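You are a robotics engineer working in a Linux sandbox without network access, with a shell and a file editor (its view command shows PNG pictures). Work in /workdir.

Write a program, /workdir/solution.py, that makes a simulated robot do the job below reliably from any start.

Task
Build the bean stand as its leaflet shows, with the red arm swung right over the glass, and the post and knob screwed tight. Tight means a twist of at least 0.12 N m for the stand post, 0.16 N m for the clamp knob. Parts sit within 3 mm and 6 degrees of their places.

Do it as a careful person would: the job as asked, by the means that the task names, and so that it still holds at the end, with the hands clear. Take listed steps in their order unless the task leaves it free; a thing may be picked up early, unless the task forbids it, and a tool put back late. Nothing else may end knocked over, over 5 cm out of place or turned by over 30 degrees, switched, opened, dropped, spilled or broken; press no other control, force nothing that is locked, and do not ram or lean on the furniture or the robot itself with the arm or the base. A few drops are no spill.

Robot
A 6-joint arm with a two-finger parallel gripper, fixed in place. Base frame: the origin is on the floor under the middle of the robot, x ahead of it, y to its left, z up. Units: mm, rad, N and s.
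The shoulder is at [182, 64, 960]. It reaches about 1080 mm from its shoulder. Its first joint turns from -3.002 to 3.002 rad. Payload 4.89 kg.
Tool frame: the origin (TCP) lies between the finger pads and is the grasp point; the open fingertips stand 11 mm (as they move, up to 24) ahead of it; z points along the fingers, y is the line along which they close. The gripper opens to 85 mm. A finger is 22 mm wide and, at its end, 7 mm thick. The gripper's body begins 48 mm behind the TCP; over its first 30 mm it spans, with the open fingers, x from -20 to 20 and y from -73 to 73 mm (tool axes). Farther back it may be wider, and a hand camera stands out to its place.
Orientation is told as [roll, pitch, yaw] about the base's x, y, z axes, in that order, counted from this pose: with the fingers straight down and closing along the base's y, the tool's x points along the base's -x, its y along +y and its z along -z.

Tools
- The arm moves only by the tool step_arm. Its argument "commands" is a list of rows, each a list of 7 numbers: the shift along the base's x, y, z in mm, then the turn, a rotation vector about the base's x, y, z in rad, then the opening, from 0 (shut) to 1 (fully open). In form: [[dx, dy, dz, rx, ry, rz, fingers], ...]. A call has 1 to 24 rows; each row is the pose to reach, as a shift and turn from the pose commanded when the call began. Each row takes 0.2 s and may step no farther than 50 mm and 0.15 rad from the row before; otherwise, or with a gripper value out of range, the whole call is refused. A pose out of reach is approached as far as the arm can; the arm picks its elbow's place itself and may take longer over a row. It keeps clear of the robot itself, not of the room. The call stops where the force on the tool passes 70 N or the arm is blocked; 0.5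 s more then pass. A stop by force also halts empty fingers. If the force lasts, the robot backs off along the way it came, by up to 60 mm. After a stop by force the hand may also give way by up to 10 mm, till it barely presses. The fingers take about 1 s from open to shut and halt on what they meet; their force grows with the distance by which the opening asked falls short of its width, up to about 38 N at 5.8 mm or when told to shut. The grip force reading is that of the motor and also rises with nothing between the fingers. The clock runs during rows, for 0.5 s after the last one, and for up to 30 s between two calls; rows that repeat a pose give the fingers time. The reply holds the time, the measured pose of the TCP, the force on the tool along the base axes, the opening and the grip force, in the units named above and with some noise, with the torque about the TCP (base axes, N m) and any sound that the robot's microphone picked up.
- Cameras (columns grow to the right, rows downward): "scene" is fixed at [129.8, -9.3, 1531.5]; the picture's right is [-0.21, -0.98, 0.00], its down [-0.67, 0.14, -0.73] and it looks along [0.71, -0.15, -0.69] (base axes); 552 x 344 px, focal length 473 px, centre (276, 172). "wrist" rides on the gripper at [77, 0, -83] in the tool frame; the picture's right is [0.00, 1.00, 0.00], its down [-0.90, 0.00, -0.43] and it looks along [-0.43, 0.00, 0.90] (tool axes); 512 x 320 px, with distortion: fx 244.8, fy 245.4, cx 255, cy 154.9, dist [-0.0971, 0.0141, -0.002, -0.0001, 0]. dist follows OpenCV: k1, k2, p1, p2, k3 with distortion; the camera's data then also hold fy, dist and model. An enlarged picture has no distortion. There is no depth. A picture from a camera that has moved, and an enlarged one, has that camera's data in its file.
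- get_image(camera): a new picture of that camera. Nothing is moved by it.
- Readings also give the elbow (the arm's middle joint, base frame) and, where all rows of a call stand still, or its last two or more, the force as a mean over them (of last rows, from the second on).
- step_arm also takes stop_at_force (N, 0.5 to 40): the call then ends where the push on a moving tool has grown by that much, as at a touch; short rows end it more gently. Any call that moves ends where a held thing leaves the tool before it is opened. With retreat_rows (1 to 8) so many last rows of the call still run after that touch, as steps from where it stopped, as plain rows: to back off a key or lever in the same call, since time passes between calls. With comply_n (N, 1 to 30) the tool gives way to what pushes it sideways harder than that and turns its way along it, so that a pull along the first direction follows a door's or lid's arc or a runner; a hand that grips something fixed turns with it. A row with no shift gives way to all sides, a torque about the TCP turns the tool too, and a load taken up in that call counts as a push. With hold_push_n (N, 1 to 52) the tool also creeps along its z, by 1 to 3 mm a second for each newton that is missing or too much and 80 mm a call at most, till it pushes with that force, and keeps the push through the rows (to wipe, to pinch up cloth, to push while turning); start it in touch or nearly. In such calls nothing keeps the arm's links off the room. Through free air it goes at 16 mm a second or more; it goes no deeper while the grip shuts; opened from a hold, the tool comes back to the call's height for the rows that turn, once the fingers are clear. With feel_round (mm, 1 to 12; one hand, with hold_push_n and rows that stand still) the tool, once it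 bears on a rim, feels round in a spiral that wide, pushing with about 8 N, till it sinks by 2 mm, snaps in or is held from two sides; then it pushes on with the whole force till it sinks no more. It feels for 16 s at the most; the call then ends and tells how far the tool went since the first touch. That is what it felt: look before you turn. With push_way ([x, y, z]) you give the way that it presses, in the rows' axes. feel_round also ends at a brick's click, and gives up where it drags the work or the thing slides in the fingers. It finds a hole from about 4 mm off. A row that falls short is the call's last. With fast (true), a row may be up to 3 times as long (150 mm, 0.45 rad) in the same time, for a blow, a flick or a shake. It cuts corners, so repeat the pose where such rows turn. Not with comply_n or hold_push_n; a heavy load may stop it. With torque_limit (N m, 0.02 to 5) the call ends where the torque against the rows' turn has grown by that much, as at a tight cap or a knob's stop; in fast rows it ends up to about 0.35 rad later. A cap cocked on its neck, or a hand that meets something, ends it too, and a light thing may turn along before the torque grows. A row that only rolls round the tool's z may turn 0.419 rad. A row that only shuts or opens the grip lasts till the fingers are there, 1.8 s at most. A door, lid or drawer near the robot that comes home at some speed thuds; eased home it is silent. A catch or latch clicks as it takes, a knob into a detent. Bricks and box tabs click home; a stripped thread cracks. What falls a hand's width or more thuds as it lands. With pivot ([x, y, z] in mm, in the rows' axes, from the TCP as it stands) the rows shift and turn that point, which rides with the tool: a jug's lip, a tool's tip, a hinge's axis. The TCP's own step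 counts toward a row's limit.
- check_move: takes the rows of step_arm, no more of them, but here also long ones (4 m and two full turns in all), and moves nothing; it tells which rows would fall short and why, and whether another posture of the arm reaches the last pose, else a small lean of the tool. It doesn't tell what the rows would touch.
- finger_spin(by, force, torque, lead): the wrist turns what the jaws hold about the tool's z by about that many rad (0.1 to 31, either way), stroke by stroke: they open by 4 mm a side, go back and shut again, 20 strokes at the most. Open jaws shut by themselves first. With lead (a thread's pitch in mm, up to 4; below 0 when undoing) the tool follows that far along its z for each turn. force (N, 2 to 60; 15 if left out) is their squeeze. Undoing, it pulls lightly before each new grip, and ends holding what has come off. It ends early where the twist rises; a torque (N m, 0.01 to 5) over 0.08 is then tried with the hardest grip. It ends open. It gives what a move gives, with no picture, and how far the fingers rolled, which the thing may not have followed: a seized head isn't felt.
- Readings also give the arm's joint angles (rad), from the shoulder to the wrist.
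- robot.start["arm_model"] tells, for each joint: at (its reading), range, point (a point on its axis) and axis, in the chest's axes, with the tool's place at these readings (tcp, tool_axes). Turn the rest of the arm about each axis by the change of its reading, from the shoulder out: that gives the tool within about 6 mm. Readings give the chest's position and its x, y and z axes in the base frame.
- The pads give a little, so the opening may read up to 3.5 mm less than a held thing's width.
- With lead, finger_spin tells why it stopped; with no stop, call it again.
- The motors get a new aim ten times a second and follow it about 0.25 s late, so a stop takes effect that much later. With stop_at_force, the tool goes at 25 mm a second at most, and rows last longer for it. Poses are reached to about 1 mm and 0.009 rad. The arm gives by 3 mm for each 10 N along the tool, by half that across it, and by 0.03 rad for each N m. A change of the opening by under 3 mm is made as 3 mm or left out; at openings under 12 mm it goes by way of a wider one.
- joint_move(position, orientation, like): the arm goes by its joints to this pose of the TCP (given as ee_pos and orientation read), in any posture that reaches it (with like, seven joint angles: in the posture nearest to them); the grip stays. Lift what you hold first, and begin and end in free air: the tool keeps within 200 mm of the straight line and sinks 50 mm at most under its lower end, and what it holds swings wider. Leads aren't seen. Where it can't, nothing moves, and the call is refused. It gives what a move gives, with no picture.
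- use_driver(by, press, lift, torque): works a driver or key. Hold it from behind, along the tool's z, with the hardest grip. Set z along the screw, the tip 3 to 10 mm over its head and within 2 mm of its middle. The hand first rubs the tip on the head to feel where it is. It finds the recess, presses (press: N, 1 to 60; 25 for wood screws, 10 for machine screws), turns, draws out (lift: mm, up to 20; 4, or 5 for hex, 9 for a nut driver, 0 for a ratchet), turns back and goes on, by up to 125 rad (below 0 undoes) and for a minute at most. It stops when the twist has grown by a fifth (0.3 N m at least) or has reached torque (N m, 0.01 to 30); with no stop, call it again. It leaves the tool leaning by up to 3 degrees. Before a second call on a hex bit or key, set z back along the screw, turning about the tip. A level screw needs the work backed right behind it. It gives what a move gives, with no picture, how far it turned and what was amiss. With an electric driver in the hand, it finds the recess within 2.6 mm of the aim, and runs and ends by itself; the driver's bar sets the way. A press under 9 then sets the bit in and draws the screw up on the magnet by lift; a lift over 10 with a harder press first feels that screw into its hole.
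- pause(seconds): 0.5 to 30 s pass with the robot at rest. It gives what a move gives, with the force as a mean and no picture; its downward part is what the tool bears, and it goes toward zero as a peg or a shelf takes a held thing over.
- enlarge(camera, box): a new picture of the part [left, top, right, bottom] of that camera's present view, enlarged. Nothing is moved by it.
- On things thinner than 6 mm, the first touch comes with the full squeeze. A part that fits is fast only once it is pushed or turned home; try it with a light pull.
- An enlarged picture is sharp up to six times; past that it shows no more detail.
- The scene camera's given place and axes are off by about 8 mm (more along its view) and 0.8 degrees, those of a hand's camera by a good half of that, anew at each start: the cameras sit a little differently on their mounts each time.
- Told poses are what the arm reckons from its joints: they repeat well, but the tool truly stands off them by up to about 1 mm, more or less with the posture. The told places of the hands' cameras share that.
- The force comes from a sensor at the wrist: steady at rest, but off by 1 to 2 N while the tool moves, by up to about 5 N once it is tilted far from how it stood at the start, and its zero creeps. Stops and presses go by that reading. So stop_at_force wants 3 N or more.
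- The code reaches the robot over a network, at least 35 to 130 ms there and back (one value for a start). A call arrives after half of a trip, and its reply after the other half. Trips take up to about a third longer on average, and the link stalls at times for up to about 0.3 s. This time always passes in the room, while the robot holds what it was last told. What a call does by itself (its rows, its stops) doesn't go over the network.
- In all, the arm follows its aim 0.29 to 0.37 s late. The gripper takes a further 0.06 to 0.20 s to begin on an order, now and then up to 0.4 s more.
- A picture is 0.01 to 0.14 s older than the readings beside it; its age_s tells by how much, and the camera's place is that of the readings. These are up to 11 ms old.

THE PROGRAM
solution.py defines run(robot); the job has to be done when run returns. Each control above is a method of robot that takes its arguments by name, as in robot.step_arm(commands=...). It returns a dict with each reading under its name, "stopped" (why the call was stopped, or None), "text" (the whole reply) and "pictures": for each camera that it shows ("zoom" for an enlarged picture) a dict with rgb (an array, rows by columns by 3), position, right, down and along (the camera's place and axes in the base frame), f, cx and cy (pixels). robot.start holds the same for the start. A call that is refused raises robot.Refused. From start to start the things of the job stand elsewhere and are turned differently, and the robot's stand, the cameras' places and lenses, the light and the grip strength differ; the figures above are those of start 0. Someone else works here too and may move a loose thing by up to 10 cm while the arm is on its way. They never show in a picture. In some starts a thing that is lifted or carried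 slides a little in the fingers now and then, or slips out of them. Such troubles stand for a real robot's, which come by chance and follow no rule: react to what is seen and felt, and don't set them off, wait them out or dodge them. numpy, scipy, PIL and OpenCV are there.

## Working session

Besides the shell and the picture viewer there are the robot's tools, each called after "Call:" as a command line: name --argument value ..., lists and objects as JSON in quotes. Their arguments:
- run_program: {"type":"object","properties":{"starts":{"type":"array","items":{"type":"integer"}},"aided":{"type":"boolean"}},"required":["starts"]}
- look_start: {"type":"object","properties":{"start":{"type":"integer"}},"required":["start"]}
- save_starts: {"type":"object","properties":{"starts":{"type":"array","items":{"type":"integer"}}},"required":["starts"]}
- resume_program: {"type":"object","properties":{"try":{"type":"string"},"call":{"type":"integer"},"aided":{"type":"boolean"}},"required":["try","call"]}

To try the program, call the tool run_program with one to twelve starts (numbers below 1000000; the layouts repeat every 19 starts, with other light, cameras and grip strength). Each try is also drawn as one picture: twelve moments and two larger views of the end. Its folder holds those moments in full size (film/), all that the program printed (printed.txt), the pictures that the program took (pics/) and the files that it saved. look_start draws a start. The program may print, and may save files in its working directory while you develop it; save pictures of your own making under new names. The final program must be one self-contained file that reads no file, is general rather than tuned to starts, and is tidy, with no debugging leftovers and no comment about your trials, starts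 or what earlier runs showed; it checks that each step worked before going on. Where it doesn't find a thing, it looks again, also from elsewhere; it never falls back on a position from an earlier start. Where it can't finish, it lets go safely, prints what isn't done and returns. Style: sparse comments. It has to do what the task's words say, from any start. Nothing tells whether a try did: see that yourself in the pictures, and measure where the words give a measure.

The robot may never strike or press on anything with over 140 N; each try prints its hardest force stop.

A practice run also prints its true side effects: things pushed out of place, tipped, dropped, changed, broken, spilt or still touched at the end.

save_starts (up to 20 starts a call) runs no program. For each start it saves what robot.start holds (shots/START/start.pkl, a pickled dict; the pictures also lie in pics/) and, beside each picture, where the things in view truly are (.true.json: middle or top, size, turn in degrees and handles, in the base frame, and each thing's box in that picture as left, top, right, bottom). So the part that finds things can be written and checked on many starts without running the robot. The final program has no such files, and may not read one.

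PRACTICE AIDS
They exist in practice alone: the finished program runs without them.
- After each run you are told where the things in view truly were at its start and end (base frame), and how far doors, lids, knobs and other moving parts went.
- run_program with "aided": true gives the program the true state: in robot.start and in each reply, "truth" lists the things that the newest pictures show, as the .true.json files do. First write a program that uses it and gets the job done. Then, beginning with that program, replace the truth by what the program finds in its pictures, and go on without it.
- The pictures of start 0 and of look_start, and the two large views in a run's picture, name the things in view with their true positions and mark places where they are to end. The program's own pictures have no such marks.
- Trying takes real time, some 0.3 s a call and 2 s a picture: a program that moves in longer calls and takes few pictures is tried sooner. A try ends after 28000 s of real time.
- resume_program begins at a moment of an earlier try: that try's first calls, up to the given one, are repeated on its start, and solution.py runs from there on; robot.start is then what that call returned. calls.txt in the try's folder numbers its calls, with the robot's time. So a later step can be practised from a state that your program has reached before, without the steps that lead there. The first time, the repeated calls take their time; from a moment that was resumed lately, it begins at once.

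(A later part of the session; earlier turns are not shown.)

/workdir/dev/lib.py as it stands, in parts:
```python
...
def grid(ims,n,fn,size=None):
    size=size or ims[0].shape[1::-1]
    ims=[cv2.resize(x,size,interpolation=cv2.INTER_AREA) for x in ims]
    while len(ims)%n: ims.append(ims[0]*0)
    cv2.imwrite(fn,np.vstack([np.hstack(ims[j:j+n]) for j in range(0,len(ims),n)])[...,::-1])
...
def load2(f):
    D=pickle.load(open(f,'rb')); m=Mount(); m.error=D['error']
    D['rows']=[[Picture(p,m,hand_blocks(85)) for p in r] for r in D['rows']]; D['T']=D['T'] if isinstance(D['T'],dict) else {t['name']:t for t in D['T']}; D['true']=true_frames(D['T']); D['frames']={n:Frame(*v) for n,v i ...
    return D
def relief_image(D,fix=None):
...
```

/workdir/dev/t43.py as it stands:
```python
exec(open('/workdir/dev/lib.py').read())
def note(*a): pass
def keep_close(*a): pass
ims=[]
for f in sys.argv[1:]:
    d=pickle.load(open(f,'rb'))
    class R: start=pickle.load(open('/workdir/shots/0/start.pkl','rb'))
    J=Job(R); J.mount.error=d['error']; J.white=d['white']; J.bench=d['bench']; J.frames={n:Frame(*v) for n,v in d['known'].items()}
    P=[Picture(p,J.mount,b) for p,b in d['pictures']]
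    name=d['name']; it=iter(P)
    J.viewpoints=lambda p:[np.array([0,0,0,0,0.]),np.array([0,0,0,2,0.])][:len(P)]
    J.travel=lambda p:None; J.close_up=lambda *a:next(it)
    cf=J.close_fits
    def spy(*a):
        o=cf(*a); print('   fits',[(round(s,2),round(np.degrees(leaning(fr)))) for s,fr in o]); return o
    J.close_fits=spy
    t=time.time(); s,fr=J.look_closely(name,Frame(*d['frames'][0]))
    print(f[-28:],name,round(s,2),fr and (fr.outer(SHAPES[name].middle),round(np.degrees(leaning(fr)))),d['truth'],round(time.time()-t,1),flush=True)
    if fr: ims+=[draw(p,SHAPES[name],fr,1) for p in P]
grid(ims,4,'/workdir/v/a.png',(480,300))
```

```bash
cd /workdir && for s in 5 11 13; do echo == $s; grep -v "find\|neighbour\|bench\|calibrated" runs/066_start$s/log.txt | cut -c1-210 | awk '/DROPPED (glass|hopper)/{c=1} c&&n++<24'; done; python3 - <<'EOF'
exec(open('/workdir/dev/lib.py').read())
ims=[]
for s in (5,11,13):
    fs=sorted(glob.glob(f'/workdir/runs/066_start{s}/n*.jpg'))
    ims+=[cv2.imread(f)[...,::-1] for f in fs[-2:]]+[cv2.imread(sorted(glob.glob(f'/workdir/runs/066_start{s}/film/*.png'))[-1])[...,::-1]]
grid(ims,3,'/workdir/v/b.png',(640,400))
EOF
```

```text
== 5
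== 11
DROPPED hopper from [858.94 227.97 921.23] [([884.0, 72.0, 754.0], [56.0, 56.0, 85.0], [705.0, 804.0])]
RETRY Dropped('the part slipped out of the fingers') 1001.3 [858.61 227.76 999.28   0.1    0.  ] 
  relocate hopper [(1.26, array([884.,  72., 755.]), 73), (0.57, array([882.,  70., 758.]), 90), (0.46, array([884.,  72., 755.]), 73), (0.43, array([846.,  57., 755.]), 73), (0.42, array([865., 234., 773.]), 0
  [64] close hopper [856.32 101.46 742.38] 0.75 72.14
gripped hopper [-0.59  0.63  0.34] 55.1 23.7 [-0.82  0.25]
  [65] hold hopper [678.25  68.36 781.3 ] 0.71 [-2.1  -0.02  1.42] [-0.04 -1.29  0.06]
set down hopper [-0.06 -0.5   1.  ] 0.37 [-0.11 -0.99]
  [66] measure hopper [674.58  67.94 730.16] 0.7 [0. 0.] [-0.26  0.34 -0.29]
  [67] measure hopper [674.98  67.74 729.99] 0.64 [0. 0.] [ 0.4  -0.21 -0.17]
gripped hopper [-0.93  0.07  0.44] 55.4 23.8 [-0.11  0.  ]
  [68] measure arm [803.02 279.98 843.96] 0.24 [ 0.62 -1.24] [-1.03 -0.15 -0.06]
RETRY Trouble('the arm is not where it was expected') 1139.7 [887.89 191.5  948.95   0.07   0.  ] 
  [69] hold hopper [694.13 127.01 779.65] 0.62 [-0.34 -0.15 -0.01] [-0.01  0.17 -0.  ]
set down hopper [-0.47 -0.38 -0.01] 0.43 [-0.01 -0.  ]
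  [70] measure hopper [694.54 127.82 730.24] 0.79 [0. 0.] [ 0.11  0.11 -0.21]
  [71] measure hopper [694.74 128.   730.07] 0.61 [0. 0.] [ 0.2   0.18 -0.17]
gripped hopper [-0.45 -0.02  0.36] 55.4 23.3 [-0.01  0.  ]
  [72] measure arm [800.12 279.94 844.57] 0.27 [0.53 0.26] [-4.26  0.01  0.56]
RETRY Trouble('the arm is not where it was expected') 1238.1 [889.08 191.67 948.95   0.07   0.  ] 
  [73] hold hopper [693.91 127.75 780.06] 0.65 [-0.22 -0.19  0.04] [-0.01  0.28  0.  ]
set down hopper [ 0.26 -0.44 -0.15] 0.17 [-0.01 -0.  ]
  [74] measure hopper [695.04 127.77 730.25] 0.79 [0. 0.] [-0.12  0.1  -0.19]
  [75] measure hopper [695.34 127.74 729.95] 0.62 [0. 0.] [ 0.3  -0.02 -0.3 ]
gripped hopper [-0.49 -0.27  0.78] 55.4 23.6 [-0.01  0.  ]
== 13
DROPPED hopper from [911.67 228.86 926.87] [([866.0, 197.0, 754.0], [56.0, 56.0, 85.0], [710.0, 798.0])]
RETRY Dropped('the part slipped out of the fingers') 1406.5 [ 909.2   228.44 1006.61    0.16   -0.3 ] 
  relocate hopper [(2.15, array([864., 195., 755.]), 73), (0.75, array([859., 183., 773.]), 180), (0.73, array([865., 195., 755.]), 73), (0.44, array([829., 130., 755.]), 73), (0.37, array([836., 304., 759.]), 
  [64] close hopper [885.77 232.06 742.79] 0.65 72.45
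  [65] measure cover [840.85 114.77 730.96] 0.94 [0. 0.] [1.45 1.37 0.06]
  [66] measure cover [840.89 114.76 730.89] 0.9 [0. 0.] [ 0.03 -0.01 -0.07]
gripped cover [-0.22  0.    0.56] 23.7 33.7 [1.4 0. ]
  [67] hold cover [749.26  -9.15 780.42] 0.79 [-0.01  0.02  0.66] [ 0.   0.2 -0. ]
set down cover [ 0.42 -0.03 -0.21] 0.34 [-0.21 -0.  ]
dragging hopper [-0.1  -0.38 -4.22  0.    0.  ] [-17.22 -41.57   0.  ] [1.0, -0.3, 0.1]
  [68] close hopper [868.25 218.67 742.5 ] 0.65 71.82
  [69] measure rod [755.63 175.   754.87] 0.73 [0. 0.] [ 1.43  0.8  -0.02]
  [70] measure rod [755.7  175.49 754.91] 0.64 [0. 0.] [0.08 0.49 0.04]
gripped rod [-0.6  -0.53 -0.41] 11.8 33.8 [0.06 0.  ]
DROPPED rod from [648.83  91.56 781.1 ] [([648.0, 92.0, 783.0], [23.0, 23.0, 105.0], [730.0, 835.0])]
RETRY Dropped('the part slipped out of the fingers') 1594.3 [648.63  91.   881.49  -0.07   0.  ] 
  relocate rod [(1.22, array([647.,  90., 783.]), 0), (0.84, array([807., 342., 740.]), 94), (0.71, array([647.,  90., 783.]), 0), (0.42, array([581., 111., 740.]), 94), (0.42, array([643.,  85., 807.]), 0), (0
  [71] close rod [648.51  91.49 731.37] 0.66 0.0
RETRY Trouble('the fingers met something on the way down to the hopper') 1695.1 [828.5  165.   779.7    0.92  -0.  ] 
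  relocate hopper [(2.08, array([843., 185., 755.]), 73), (1.03, array([843., 184., 756.]), 72), (0.9, array([836., 175., 773.]), 180), (0.77, array([850., 168., 759.]), 90), (0.74, array([844., 185., 755.]), 7
  [72] close hopper [868.83 218.76 742.86] 0.7 72.16
RETRY Trouble('the fingers met something on the way down to the hopper') 1809.7 [828.7  161.8  786.    -2.2    0.65] 
  relocate hopper [(2.06, array([842., 185., 755.]), 73), (1.02, array([843., 184., 756.]), 72), (0.89, array([836., 175., 773.]), 180), (0.75, array([849., 168., 759.]), 90), (0.72, array([844., 185., 755.]), 
  [73] close hopper [868.68 218.9  742.48] 0.71 72.08
```

View /workdir/v/b.png

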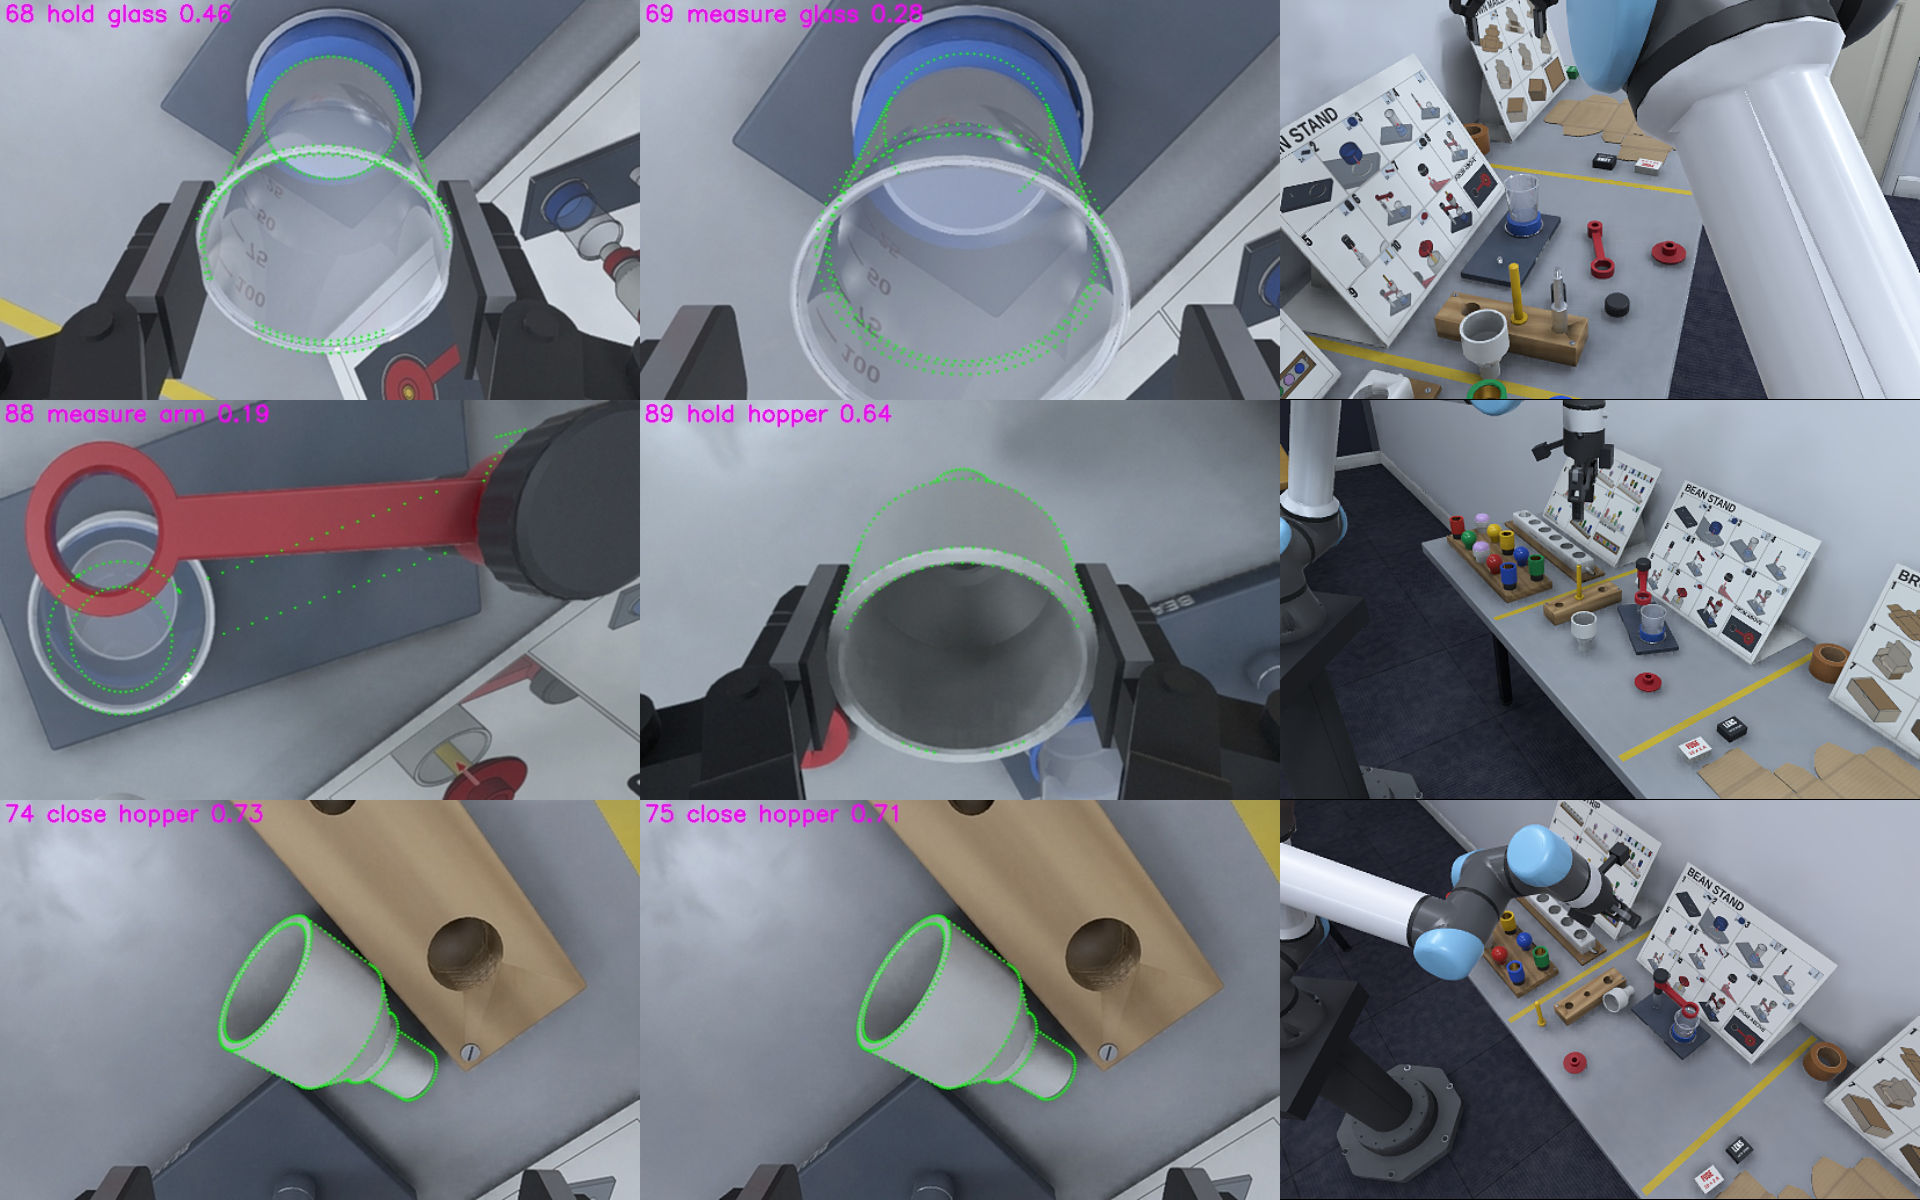

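```bash
cd /workdir && grep -v "neighbour\|bench\|calibrated" runs/066_start5/log.txt | cut -c1-250 | awk '/DROPPED/{c=1} c&&n++<50' | grep -v "find [^c]"; ls runs/066_start5/*.pkl | head -20; python3 dev/t43.py runs/066_start5/close00*.pkl | head -8; python3 - <<'EOF'
exec(open('/workdir/dev/lib.py').read())
fs=sorted(glob.glob(f'/workdir/runs/066_start5/n*cradle.jpg'))[:12]
grid([cv2.imread(f)[...,::-1] for f in fs],4,'/workdir/v/b.png',(480,300))
EOF
```

```text
DROPPED cradle from [ 865.81 -103.51  817.77] [([867.0, -101.0, 742.0], [58.0, 58.0, 24.0], [730.0, 754.0])]
RETRY Dropped('the part slipped out of the fingers') 197.7 [ 865.85 -103.34  845.87   -1.35    0.  ] 
  find cover [0.61] [-0.1  -3.    0.74  0.  ]
  find cover [0.63] [-0.1  -3.    0.74  0.  ]
  relocate cradle [(2.13, array([ 866., -102.,  743.]), 0), (2.01, array([ 866., -103.,  743.]), 180), (1.04, array([ 866., -103.,  743.]), 0), (0.72, array([ 866., -103.,  743.]), 0), (0.67, array([ 866., -103.,  743.]), 180), (0.38, array([ 850., -
  [3] close cradle [ 866.43 -102.39  755.68] 0.91 179.28
gripped cradle [ 0.09 -0.26  0.51] 58.0 33.4 [ 0.   -0.65]
set down cradle [ 0.4   0.17 -0.82] 89.69 [-0.13  0.93]
  [4] close cradle [677.96 -65.79 759.74] 0.58 89.43
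gripped cradle [-0.44  0.14  0.34] 57.7 33.2 [-0.13 -0.65]
  [5] hold cradle [ 847.05 -124.66  780.35] 0.47 [-0.56  0.09  0.32] [ 0.01 -0.07  0.02]
set down cradle [ 0.69  0.25 -0.94] 0.1 [-1.76  0.91]
  [6] measure cradle [ 847.49 -124.41  730.55] 0.59 [0. 0.] [-0.5   0.35 -0.18]
  [7] measure cradle [ 847.48 -124.38  730.51] 0.59 [0. 0.] [-0.02  0.03 -0.05]
gripped cradle [0.62 0.26 0.67] 57.7 32.9 [-1.76  0.  ]
  [8] measure base [803.16 107.73 730.53] 0.82 [0. 0.] [ 1.49  0.36 -0.2 ]
  [9] hold cradle [914.75  30.42 785.63] 0.52 [0.99 0.02 1.02] [ 0.01 -0.16  0.  ]
  [10] hold cradle [872.93  36.52 753.99] 0.56 [ 0.04  0.04 -0.07] [-0.01  0.02 -0.  ]
over seat cradle [-0.52 -0.43  4.29] [-0.12  0.  ]
inserted cradle 0 [-0.2  -0.52 -0.51] [0.8, -0.2, 1.0]
  [11] measure cradle [873.19  36.29 744.23] 0.57 [0. 0.] [-0.69 -0.73 -0.5 ]
placed cradle [-0.69 -0.73 -0.5 ] [0. 0.] 0.0 [100.03  -1.    13.7 ] {'base': -45.0, 'post': -45.0, 'arm': 158.0, 'knob': 69.0}
  [12] measure glass [922.43 -65.62 730.96] 0.62 [0. 0.] [-0.87 -0.62  0.22]
  [13] measure glass [922.05 -65.33 731.41] 0.53 [0. 0.] [-0.37  0.29  0.45]
gripped glass [0.07 0.23 0.04] 55.7 13.0 [-0.23  0.  ]
  [14] measure cradle [873.3   36.31 744.41] 0.58 [0. 0.] [0.11 0.02 0.18]
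  [15] hold glass [907.38  67.61 783.58] 0.36 [-0.45  0.06  0.03] [-0.13 -0.44 -0.  ]
  [16] hold glass [873.26  35.88 772.17] 0.46 [-0.34  0.02  0.34] [-0.   -0.07 -0.  ]
over seat glass [ 0.25 -0.33  3.47] [-0.12  0.01]
inserted glass 0 [ 0.95 -0.53 19.47] [0.0, 0.6, 0.4]
inserted glass 1 [-0.32  0.65  7.27] [0.4, 0.3, 0.1]
inserted glass 2 [0.91 0.3  5.58] [0.0, -0.3, 0.0]
inserted glass 3 [ 5.88  2.29 -3.52] [-1.3, 2.5, 7.2]
  [17] measure glass [877.32  38.85 748.12] 0.22 [0. 0.] [ 4.03  2.54 -0.49]
runs/066_start5/again10.pkl
runs/066_start5/again11.pkl
runs/066_start5/again12.pkl
runs/066_start5/again13.pkl
runs/066_start5/again14.pkl
runs/066_start5/again15.pkl
runs/066_start5/again16.pkl
runs/066_start5/again3.pkl
runs/066_start5/again4.pkl
runs/066_start5/again5.pkl
runs/066_start5/again6.pkl
runs/066_start5/again7.pkl
runs/066_start5/again8.pkl
runs/066_start5/again9.pkl
runs/066_start5/close002.pkl
runs/066_start5/close003.pkl
runs/066_start5/close017.pkl
runs/066_start5/close018.pkl
runs/066_start5/close025.pkl
runs/066_start5/close026.pkl
   fits [(np.float64(0.91), 179), (np.float64(0.85), 0), (np.float64(0.85), 0)]
runs/066_start5/close002.pkl cradle 0.91 (array([ 866.56, -102.3 ,  743.68]), 179) [([867.0, -101.0, 742.0], [58.0, 58.0, 24.0], [730.0, 754.0])] 1.5
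   fits [(np.float64(0.58), 89), (np.float64(0.57), 89), (np.float64(0.51), 89)]
runs/066_start5/close003.pkl cradle 0.58 (array([666.06, -64.27, 759.84]), 89) [([666.0, -63.0, 759.0], [58.0, 58.0, 24.0], [728.0, 790.0])] 1.5
```

View /workdir/v/b.png

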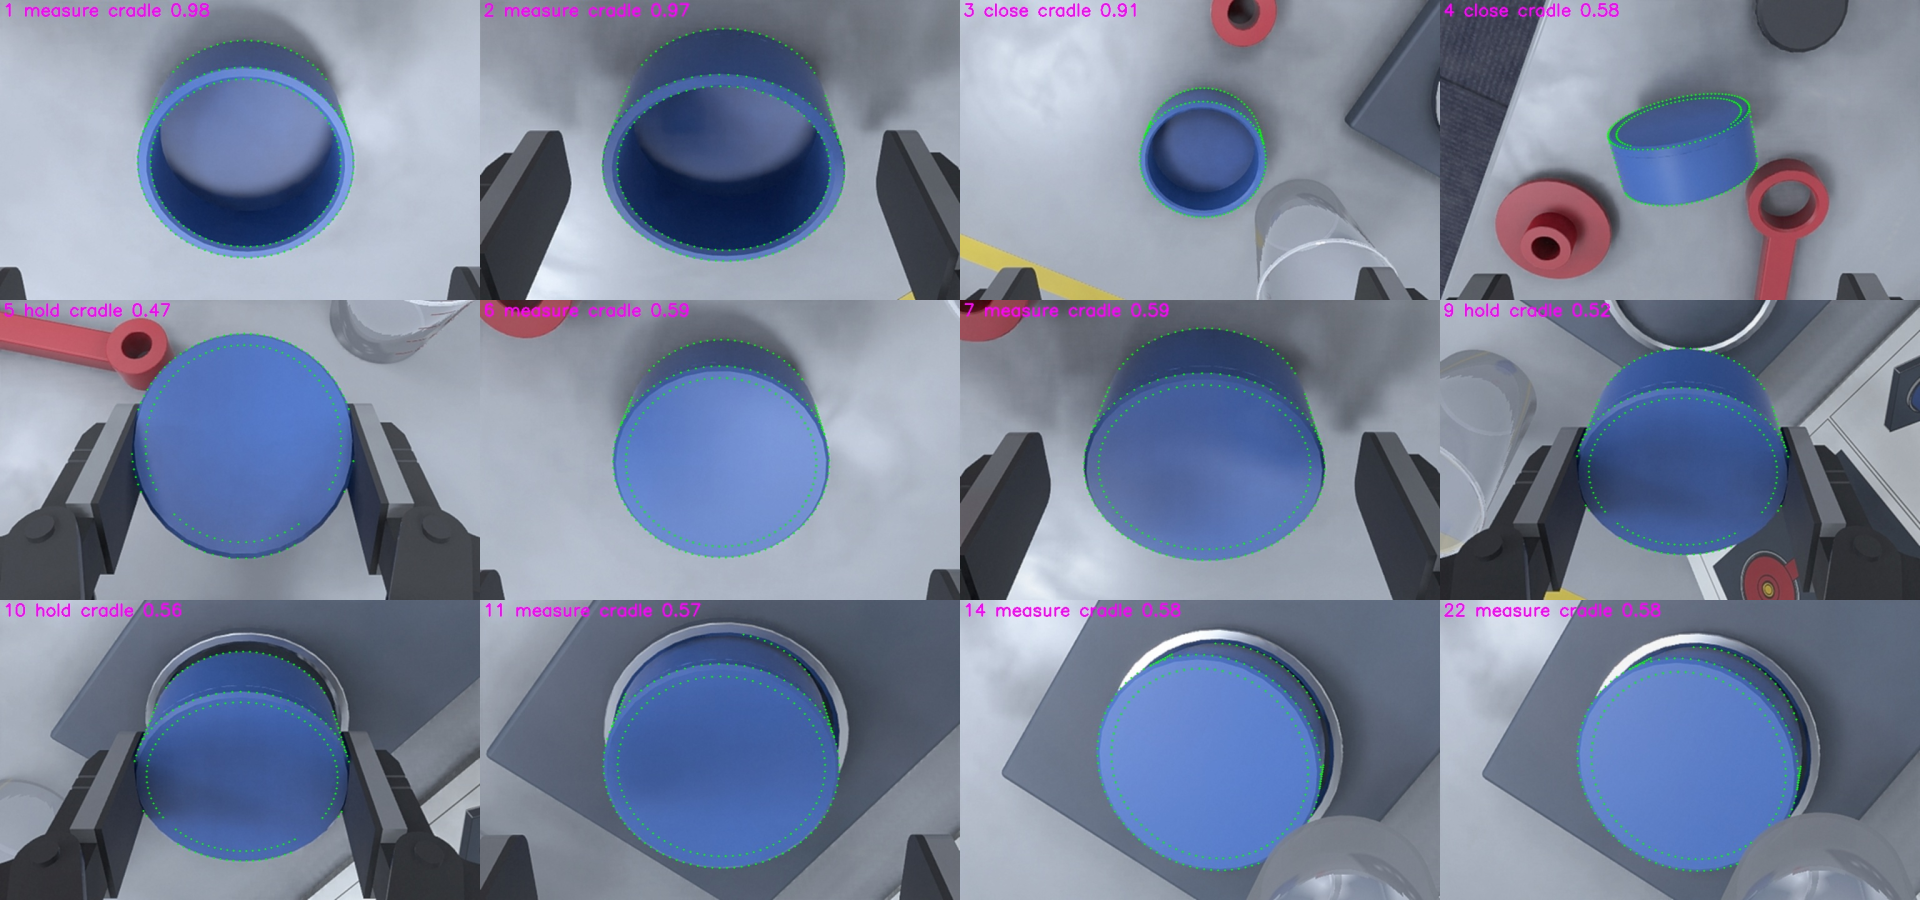

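```bash
cd /workdir && grep "tightened knob\|arm off by" runs/066_start11/log.txt | cut -c1-150; sed -n 222,262p dev/p4_find.py; grep "RETRY\|dragging" runs/066_start13/log.txt | cut -c1-200 | tail -8; python3 - <<'EOF'
exec(open('/workdir/dev/lib.py').read())
fs=sorted(glob.glob('/workdir/runs/066_start13/again*.pkl'),key=os.path.getmtime)
ims=[relief_image(load2(f)) for f in ['/workdir/runs/066_start13/survey2.pkl',fs[-1]]]
grid([i[40:340,40:340] for i in ims],2,'/workdir/v/b.png',(900,900))
EOF
```

```text
arm off by 6.55 {'base': -68.0, 'post': -51.0, 'arm': -74.0, 'knob': 169.0}
arm off by 0.23 {'base': -68.0, 'post': -51.0, 'arm': -67.0, 'knob': 169.0}
tightened knob {'base': -68.0, 'post': -53.0, 'arm': -70.0, 'knob': 157.0}
arm off by 2.51 {'base': -68.0, 'post': -53.0, 'arm': -70.0, 'knob': 157.0}
arm off by -0.22 {'base': -68.0, 'post': -53.0, 'arm': -68.0, 'knob': 157.0}
tightened knob {'base': -68.0, 'post': -53.0, 'arm': -68.0, 'knob': 154.0}
arm off by 0.17 {'base': -68.0, 'post': -53.0, 'arm': -68.0, 'knob': 154.0}
def stereo_points(left, right, contrast):
    """Points on whatever two pictures, taken side by side, both show with at least that contrast."""
    baseline = right.lens.at - left.lens.at
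    down = unit(np.cross(left.lens.axes[:, 2] + right.lens.axes[:, 2], baseline))
    axes = np.array([unit(baseline), down, np.cross(unit(baseline), down)])
    focal, most = left.focal[0], 160
    rays = combinations(np.arange(-170, 170), np.arange(-300 - most, 300), focal).reshape(340, -1, 3)
    rays = rays[..., [1, 0, 2]] / focal @ axes
    gain = 160 / np.percentile(left.rgb, 80)
    views = [np.clip(p.colours(p.pixels(p.lens.at + 300 * rays), p.rgb) * gain, 0, 255).astype(np.uint8)
             for p in (left, right)]
    matcher = cv2.StereoSGBM_create(0, most, 5, P1=600, P2=2400, disp12MaxDiff=1, uniquenessRatio=10,
                                    speckleWindowSize=80, speckleRange=1)
    shift = matcher.compute(*views)[::2, ::2] / 16
    texture = cv2.blur(np.abs(cv2.Sobel(views[0], cv2.CV_32F, 1, 0, scale=0.125)).max(2), (3, 3))[::2, ::2]
    near = (shift > 12) & (texture >= contrast)
    points = left.lens.at + rays[::2, ::2][near] * (focal * np.linalg.norm(baseline) / shift[near])[:, None]
    return points[left.shows(points, 4) & right.shows(points, 4)]


def surfaces(rows, known, contrast):
    """The points on which two or more pairs of pictures agree, but for those on the known points."""
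    clouds = []
    for left, right in (pair for row in rows for pair in zip(row, row[1:])):
        points = stereo_points(left, right, contrast)
        for picture in (left, right):
            points = points[cKDTree(picture.pixels(known)).query(picture.pixels(points), distance_upper_bound=5)[0] > 5]
        clouds.append(np.unique(np.round(points / 3), axis=0) * 3)
    points = np.vstack(clouds)
    votes = sum(cKDTree(cloud).query(points, distance_upper_bound=6)[0] < 6 for cloud in clouds)
    return points[votes > 1]


def bench_look(points, pictures):
    """The height and the colour of the largest level surface."""
    counts, heights = np.histogram(points[:, 2], np.arange(300.5, 1100, 3))
    level = points[np.abs(points[:, 2] - heights[np.convolve(counts, [1, 2, 1], "same").argmax()] - 1.5) < 8][::20]
    colours = np.vstack([p.colours(p.pixels(level)[None])[0][p.shows(level)] for p in pictures])
    return float(np.mean(level[:, 2])), np.median(colours, axis=0)


RETRY Dropped('the part slipped out of the fingers') 1406.5 [ 909.2   228.44 1006.61    0.16   -0.3 ] 
dragging hopper [-0.1  -0.38 -4.22  0.    0.  ] [-17.22 -41.57   0.  ] [1.0, -0.3, 0.1]
RETRY Dropped('the part slipped out of the fingers') 1594.3 [648.63  91.   881.49  -0.07   0.  ] 
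RETRY Trouble('the fingers met something on the way down to the hopper') 1695.1 [828.5  165.   779.7    0.92  -0.  ] 
RETRY Trouble('the fingers met something on the way down to the hopper') 1809.7 [828.7  161.8  786.    -2.2    0.65] 
RETRY Trouble('the fingers met something on the way down to the hopper') 1922.8 [828.3  162.5  783.7   -2.19   0.65] 
RETRY Trouble('the fingers met something on the way down to the hopper') 2036.5 [828.7  161.5  783.2   -2.2    0.65] 
RETRY Trouble('the fingers met something on the way down to the hopper') 2149.2 [828.4  161.6  786.4   -2.2    0.65] 
```

View /workdir/v/b.png

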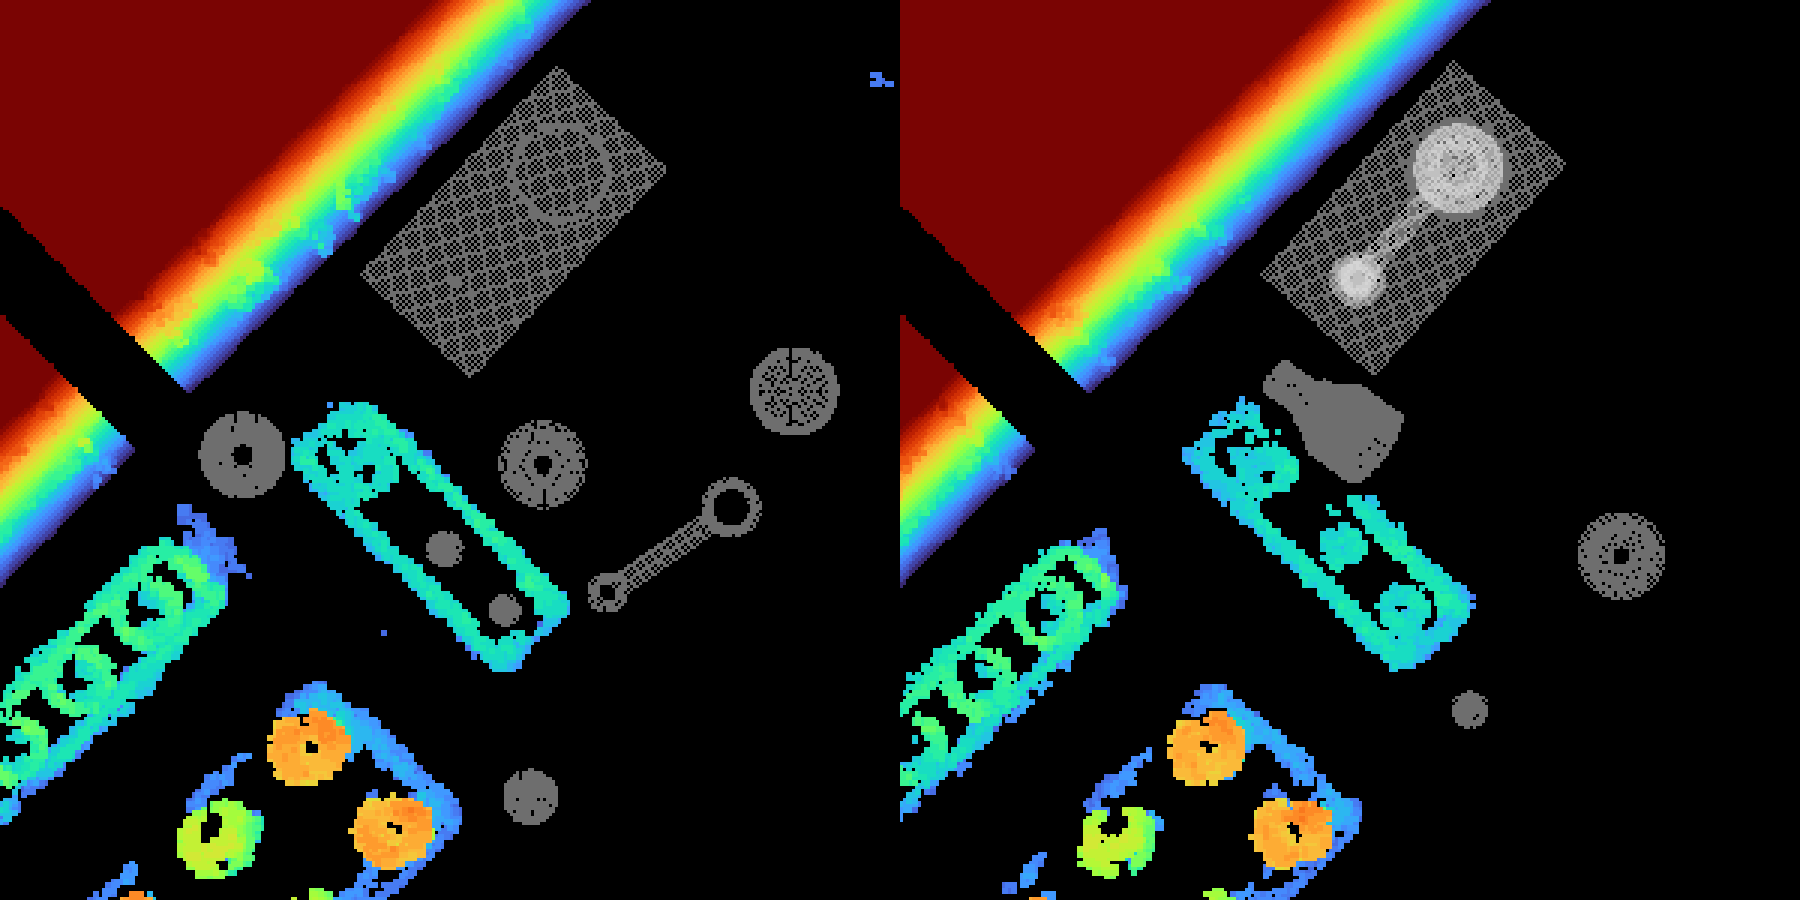

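```bash
cd /workdir; ls; ls dev v; wc -l dev/p*.py; cat dev/mk.sh; cat dev/final.py; cat dev/ed.py
```

```text
__pycache__
dev
pics
runs
shots
solution.py
start0
v
dev:
aided_main.py
board_main.py
cmp27.py
debug.py
drop_main.py
ed.py
exp1.py
final.py
flip_main.py
grid.py
lib.py
main.py
mini.py
mk.sh
notes.py
nudge_main.py
old_job.py
p1_head.py
p2_shapes.py
p3_vision.py
p4_find.py
p5_motion.py
p6_scene.py
p7_job.py
replay.py
resume2_main.py
resume_main.py
seq.py
sum.sh
survey_main.py
t1.py
t10.py
t11.py
t12.py
t13.py
t14.py
t15.py
t16.py
t17.py
t18.py
t19.py
t2.py
t20.py
t21.py
t22.py
t23.py
t24.py
t25.py
t26.py
t27.py
t28.py
t29.py
t3.py
t30.py
t31.py
t32.py
t33.py
t34.py
t35.py
t36.py
t37.py
t38.py
t39.py
t4.py
t40.py
t41.py
t42.py
t43.py
t44.py
t5.py
t6.py
t7.py
t8.py
t9.py
unused.py

v:
1.txt
2.txt
a.png
all0.png
all1.png
b.png
boardpts.pkl
c.png
c0.txt
c1.txt
dev_backup1
dev_backup2
dev_backup3
dev_backup4
dev_backup5
dev_backup6
dev_backup7
final_a.py
final_b.py
final_c.py
m0.pkl
m1.pkl
probe.py
pts
r88.pkl
solution_debug.py
t37a.txt
t37b.txt
t40a.txt
t40b.txt
t41a.txt
t41b.txt
t42a.txt
t42b.txt
   113 dev/p1_head.py
   191 dev/p2_shapes.py
   276 dev/p3_vision.py
   283 dev/p4_find.py
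   201 dev/p5_motion.py
   381 dev/p6_scene.py
   653 dev/p7_job.py
  2098 total
cd /workdir; cat dev/p[0-9]_*.py dev/debug.py dev/${1:-main}.py > solution.py; python3 -m py_compile solution.py
import glob,re,sys
out=[]
for f in sorted(glob.glob('/workdir/dev/p[0-9]_*.py')):
    for l in open(f):
        if re.match(r'\s*(log|note|keep_close)\(',l): continue
        out.append(l)
s=''.join(out)
s=re.sub(r'\n+(# -{20,})',r'\n\n\n\1',s).rstrip()+'\n'
open(sys.argv[1] if len(sys.argv)>1 else '/workdir/solution.py','w').write(s)
def sub(f,a,b):
    f='/workdir/dev/'+{'H':'p1_head','P':'p2_shapes','V':'p3_vision','F':'p4_find','M':'p5_motion','S':'p6_scene','J':'p7_job'}.get(f,f)+'.py'
    s=open(f).read(); assert s.count(a)==1,(f,a,s.count(a)); open(f,'w').write(s.replace(a,b))
```

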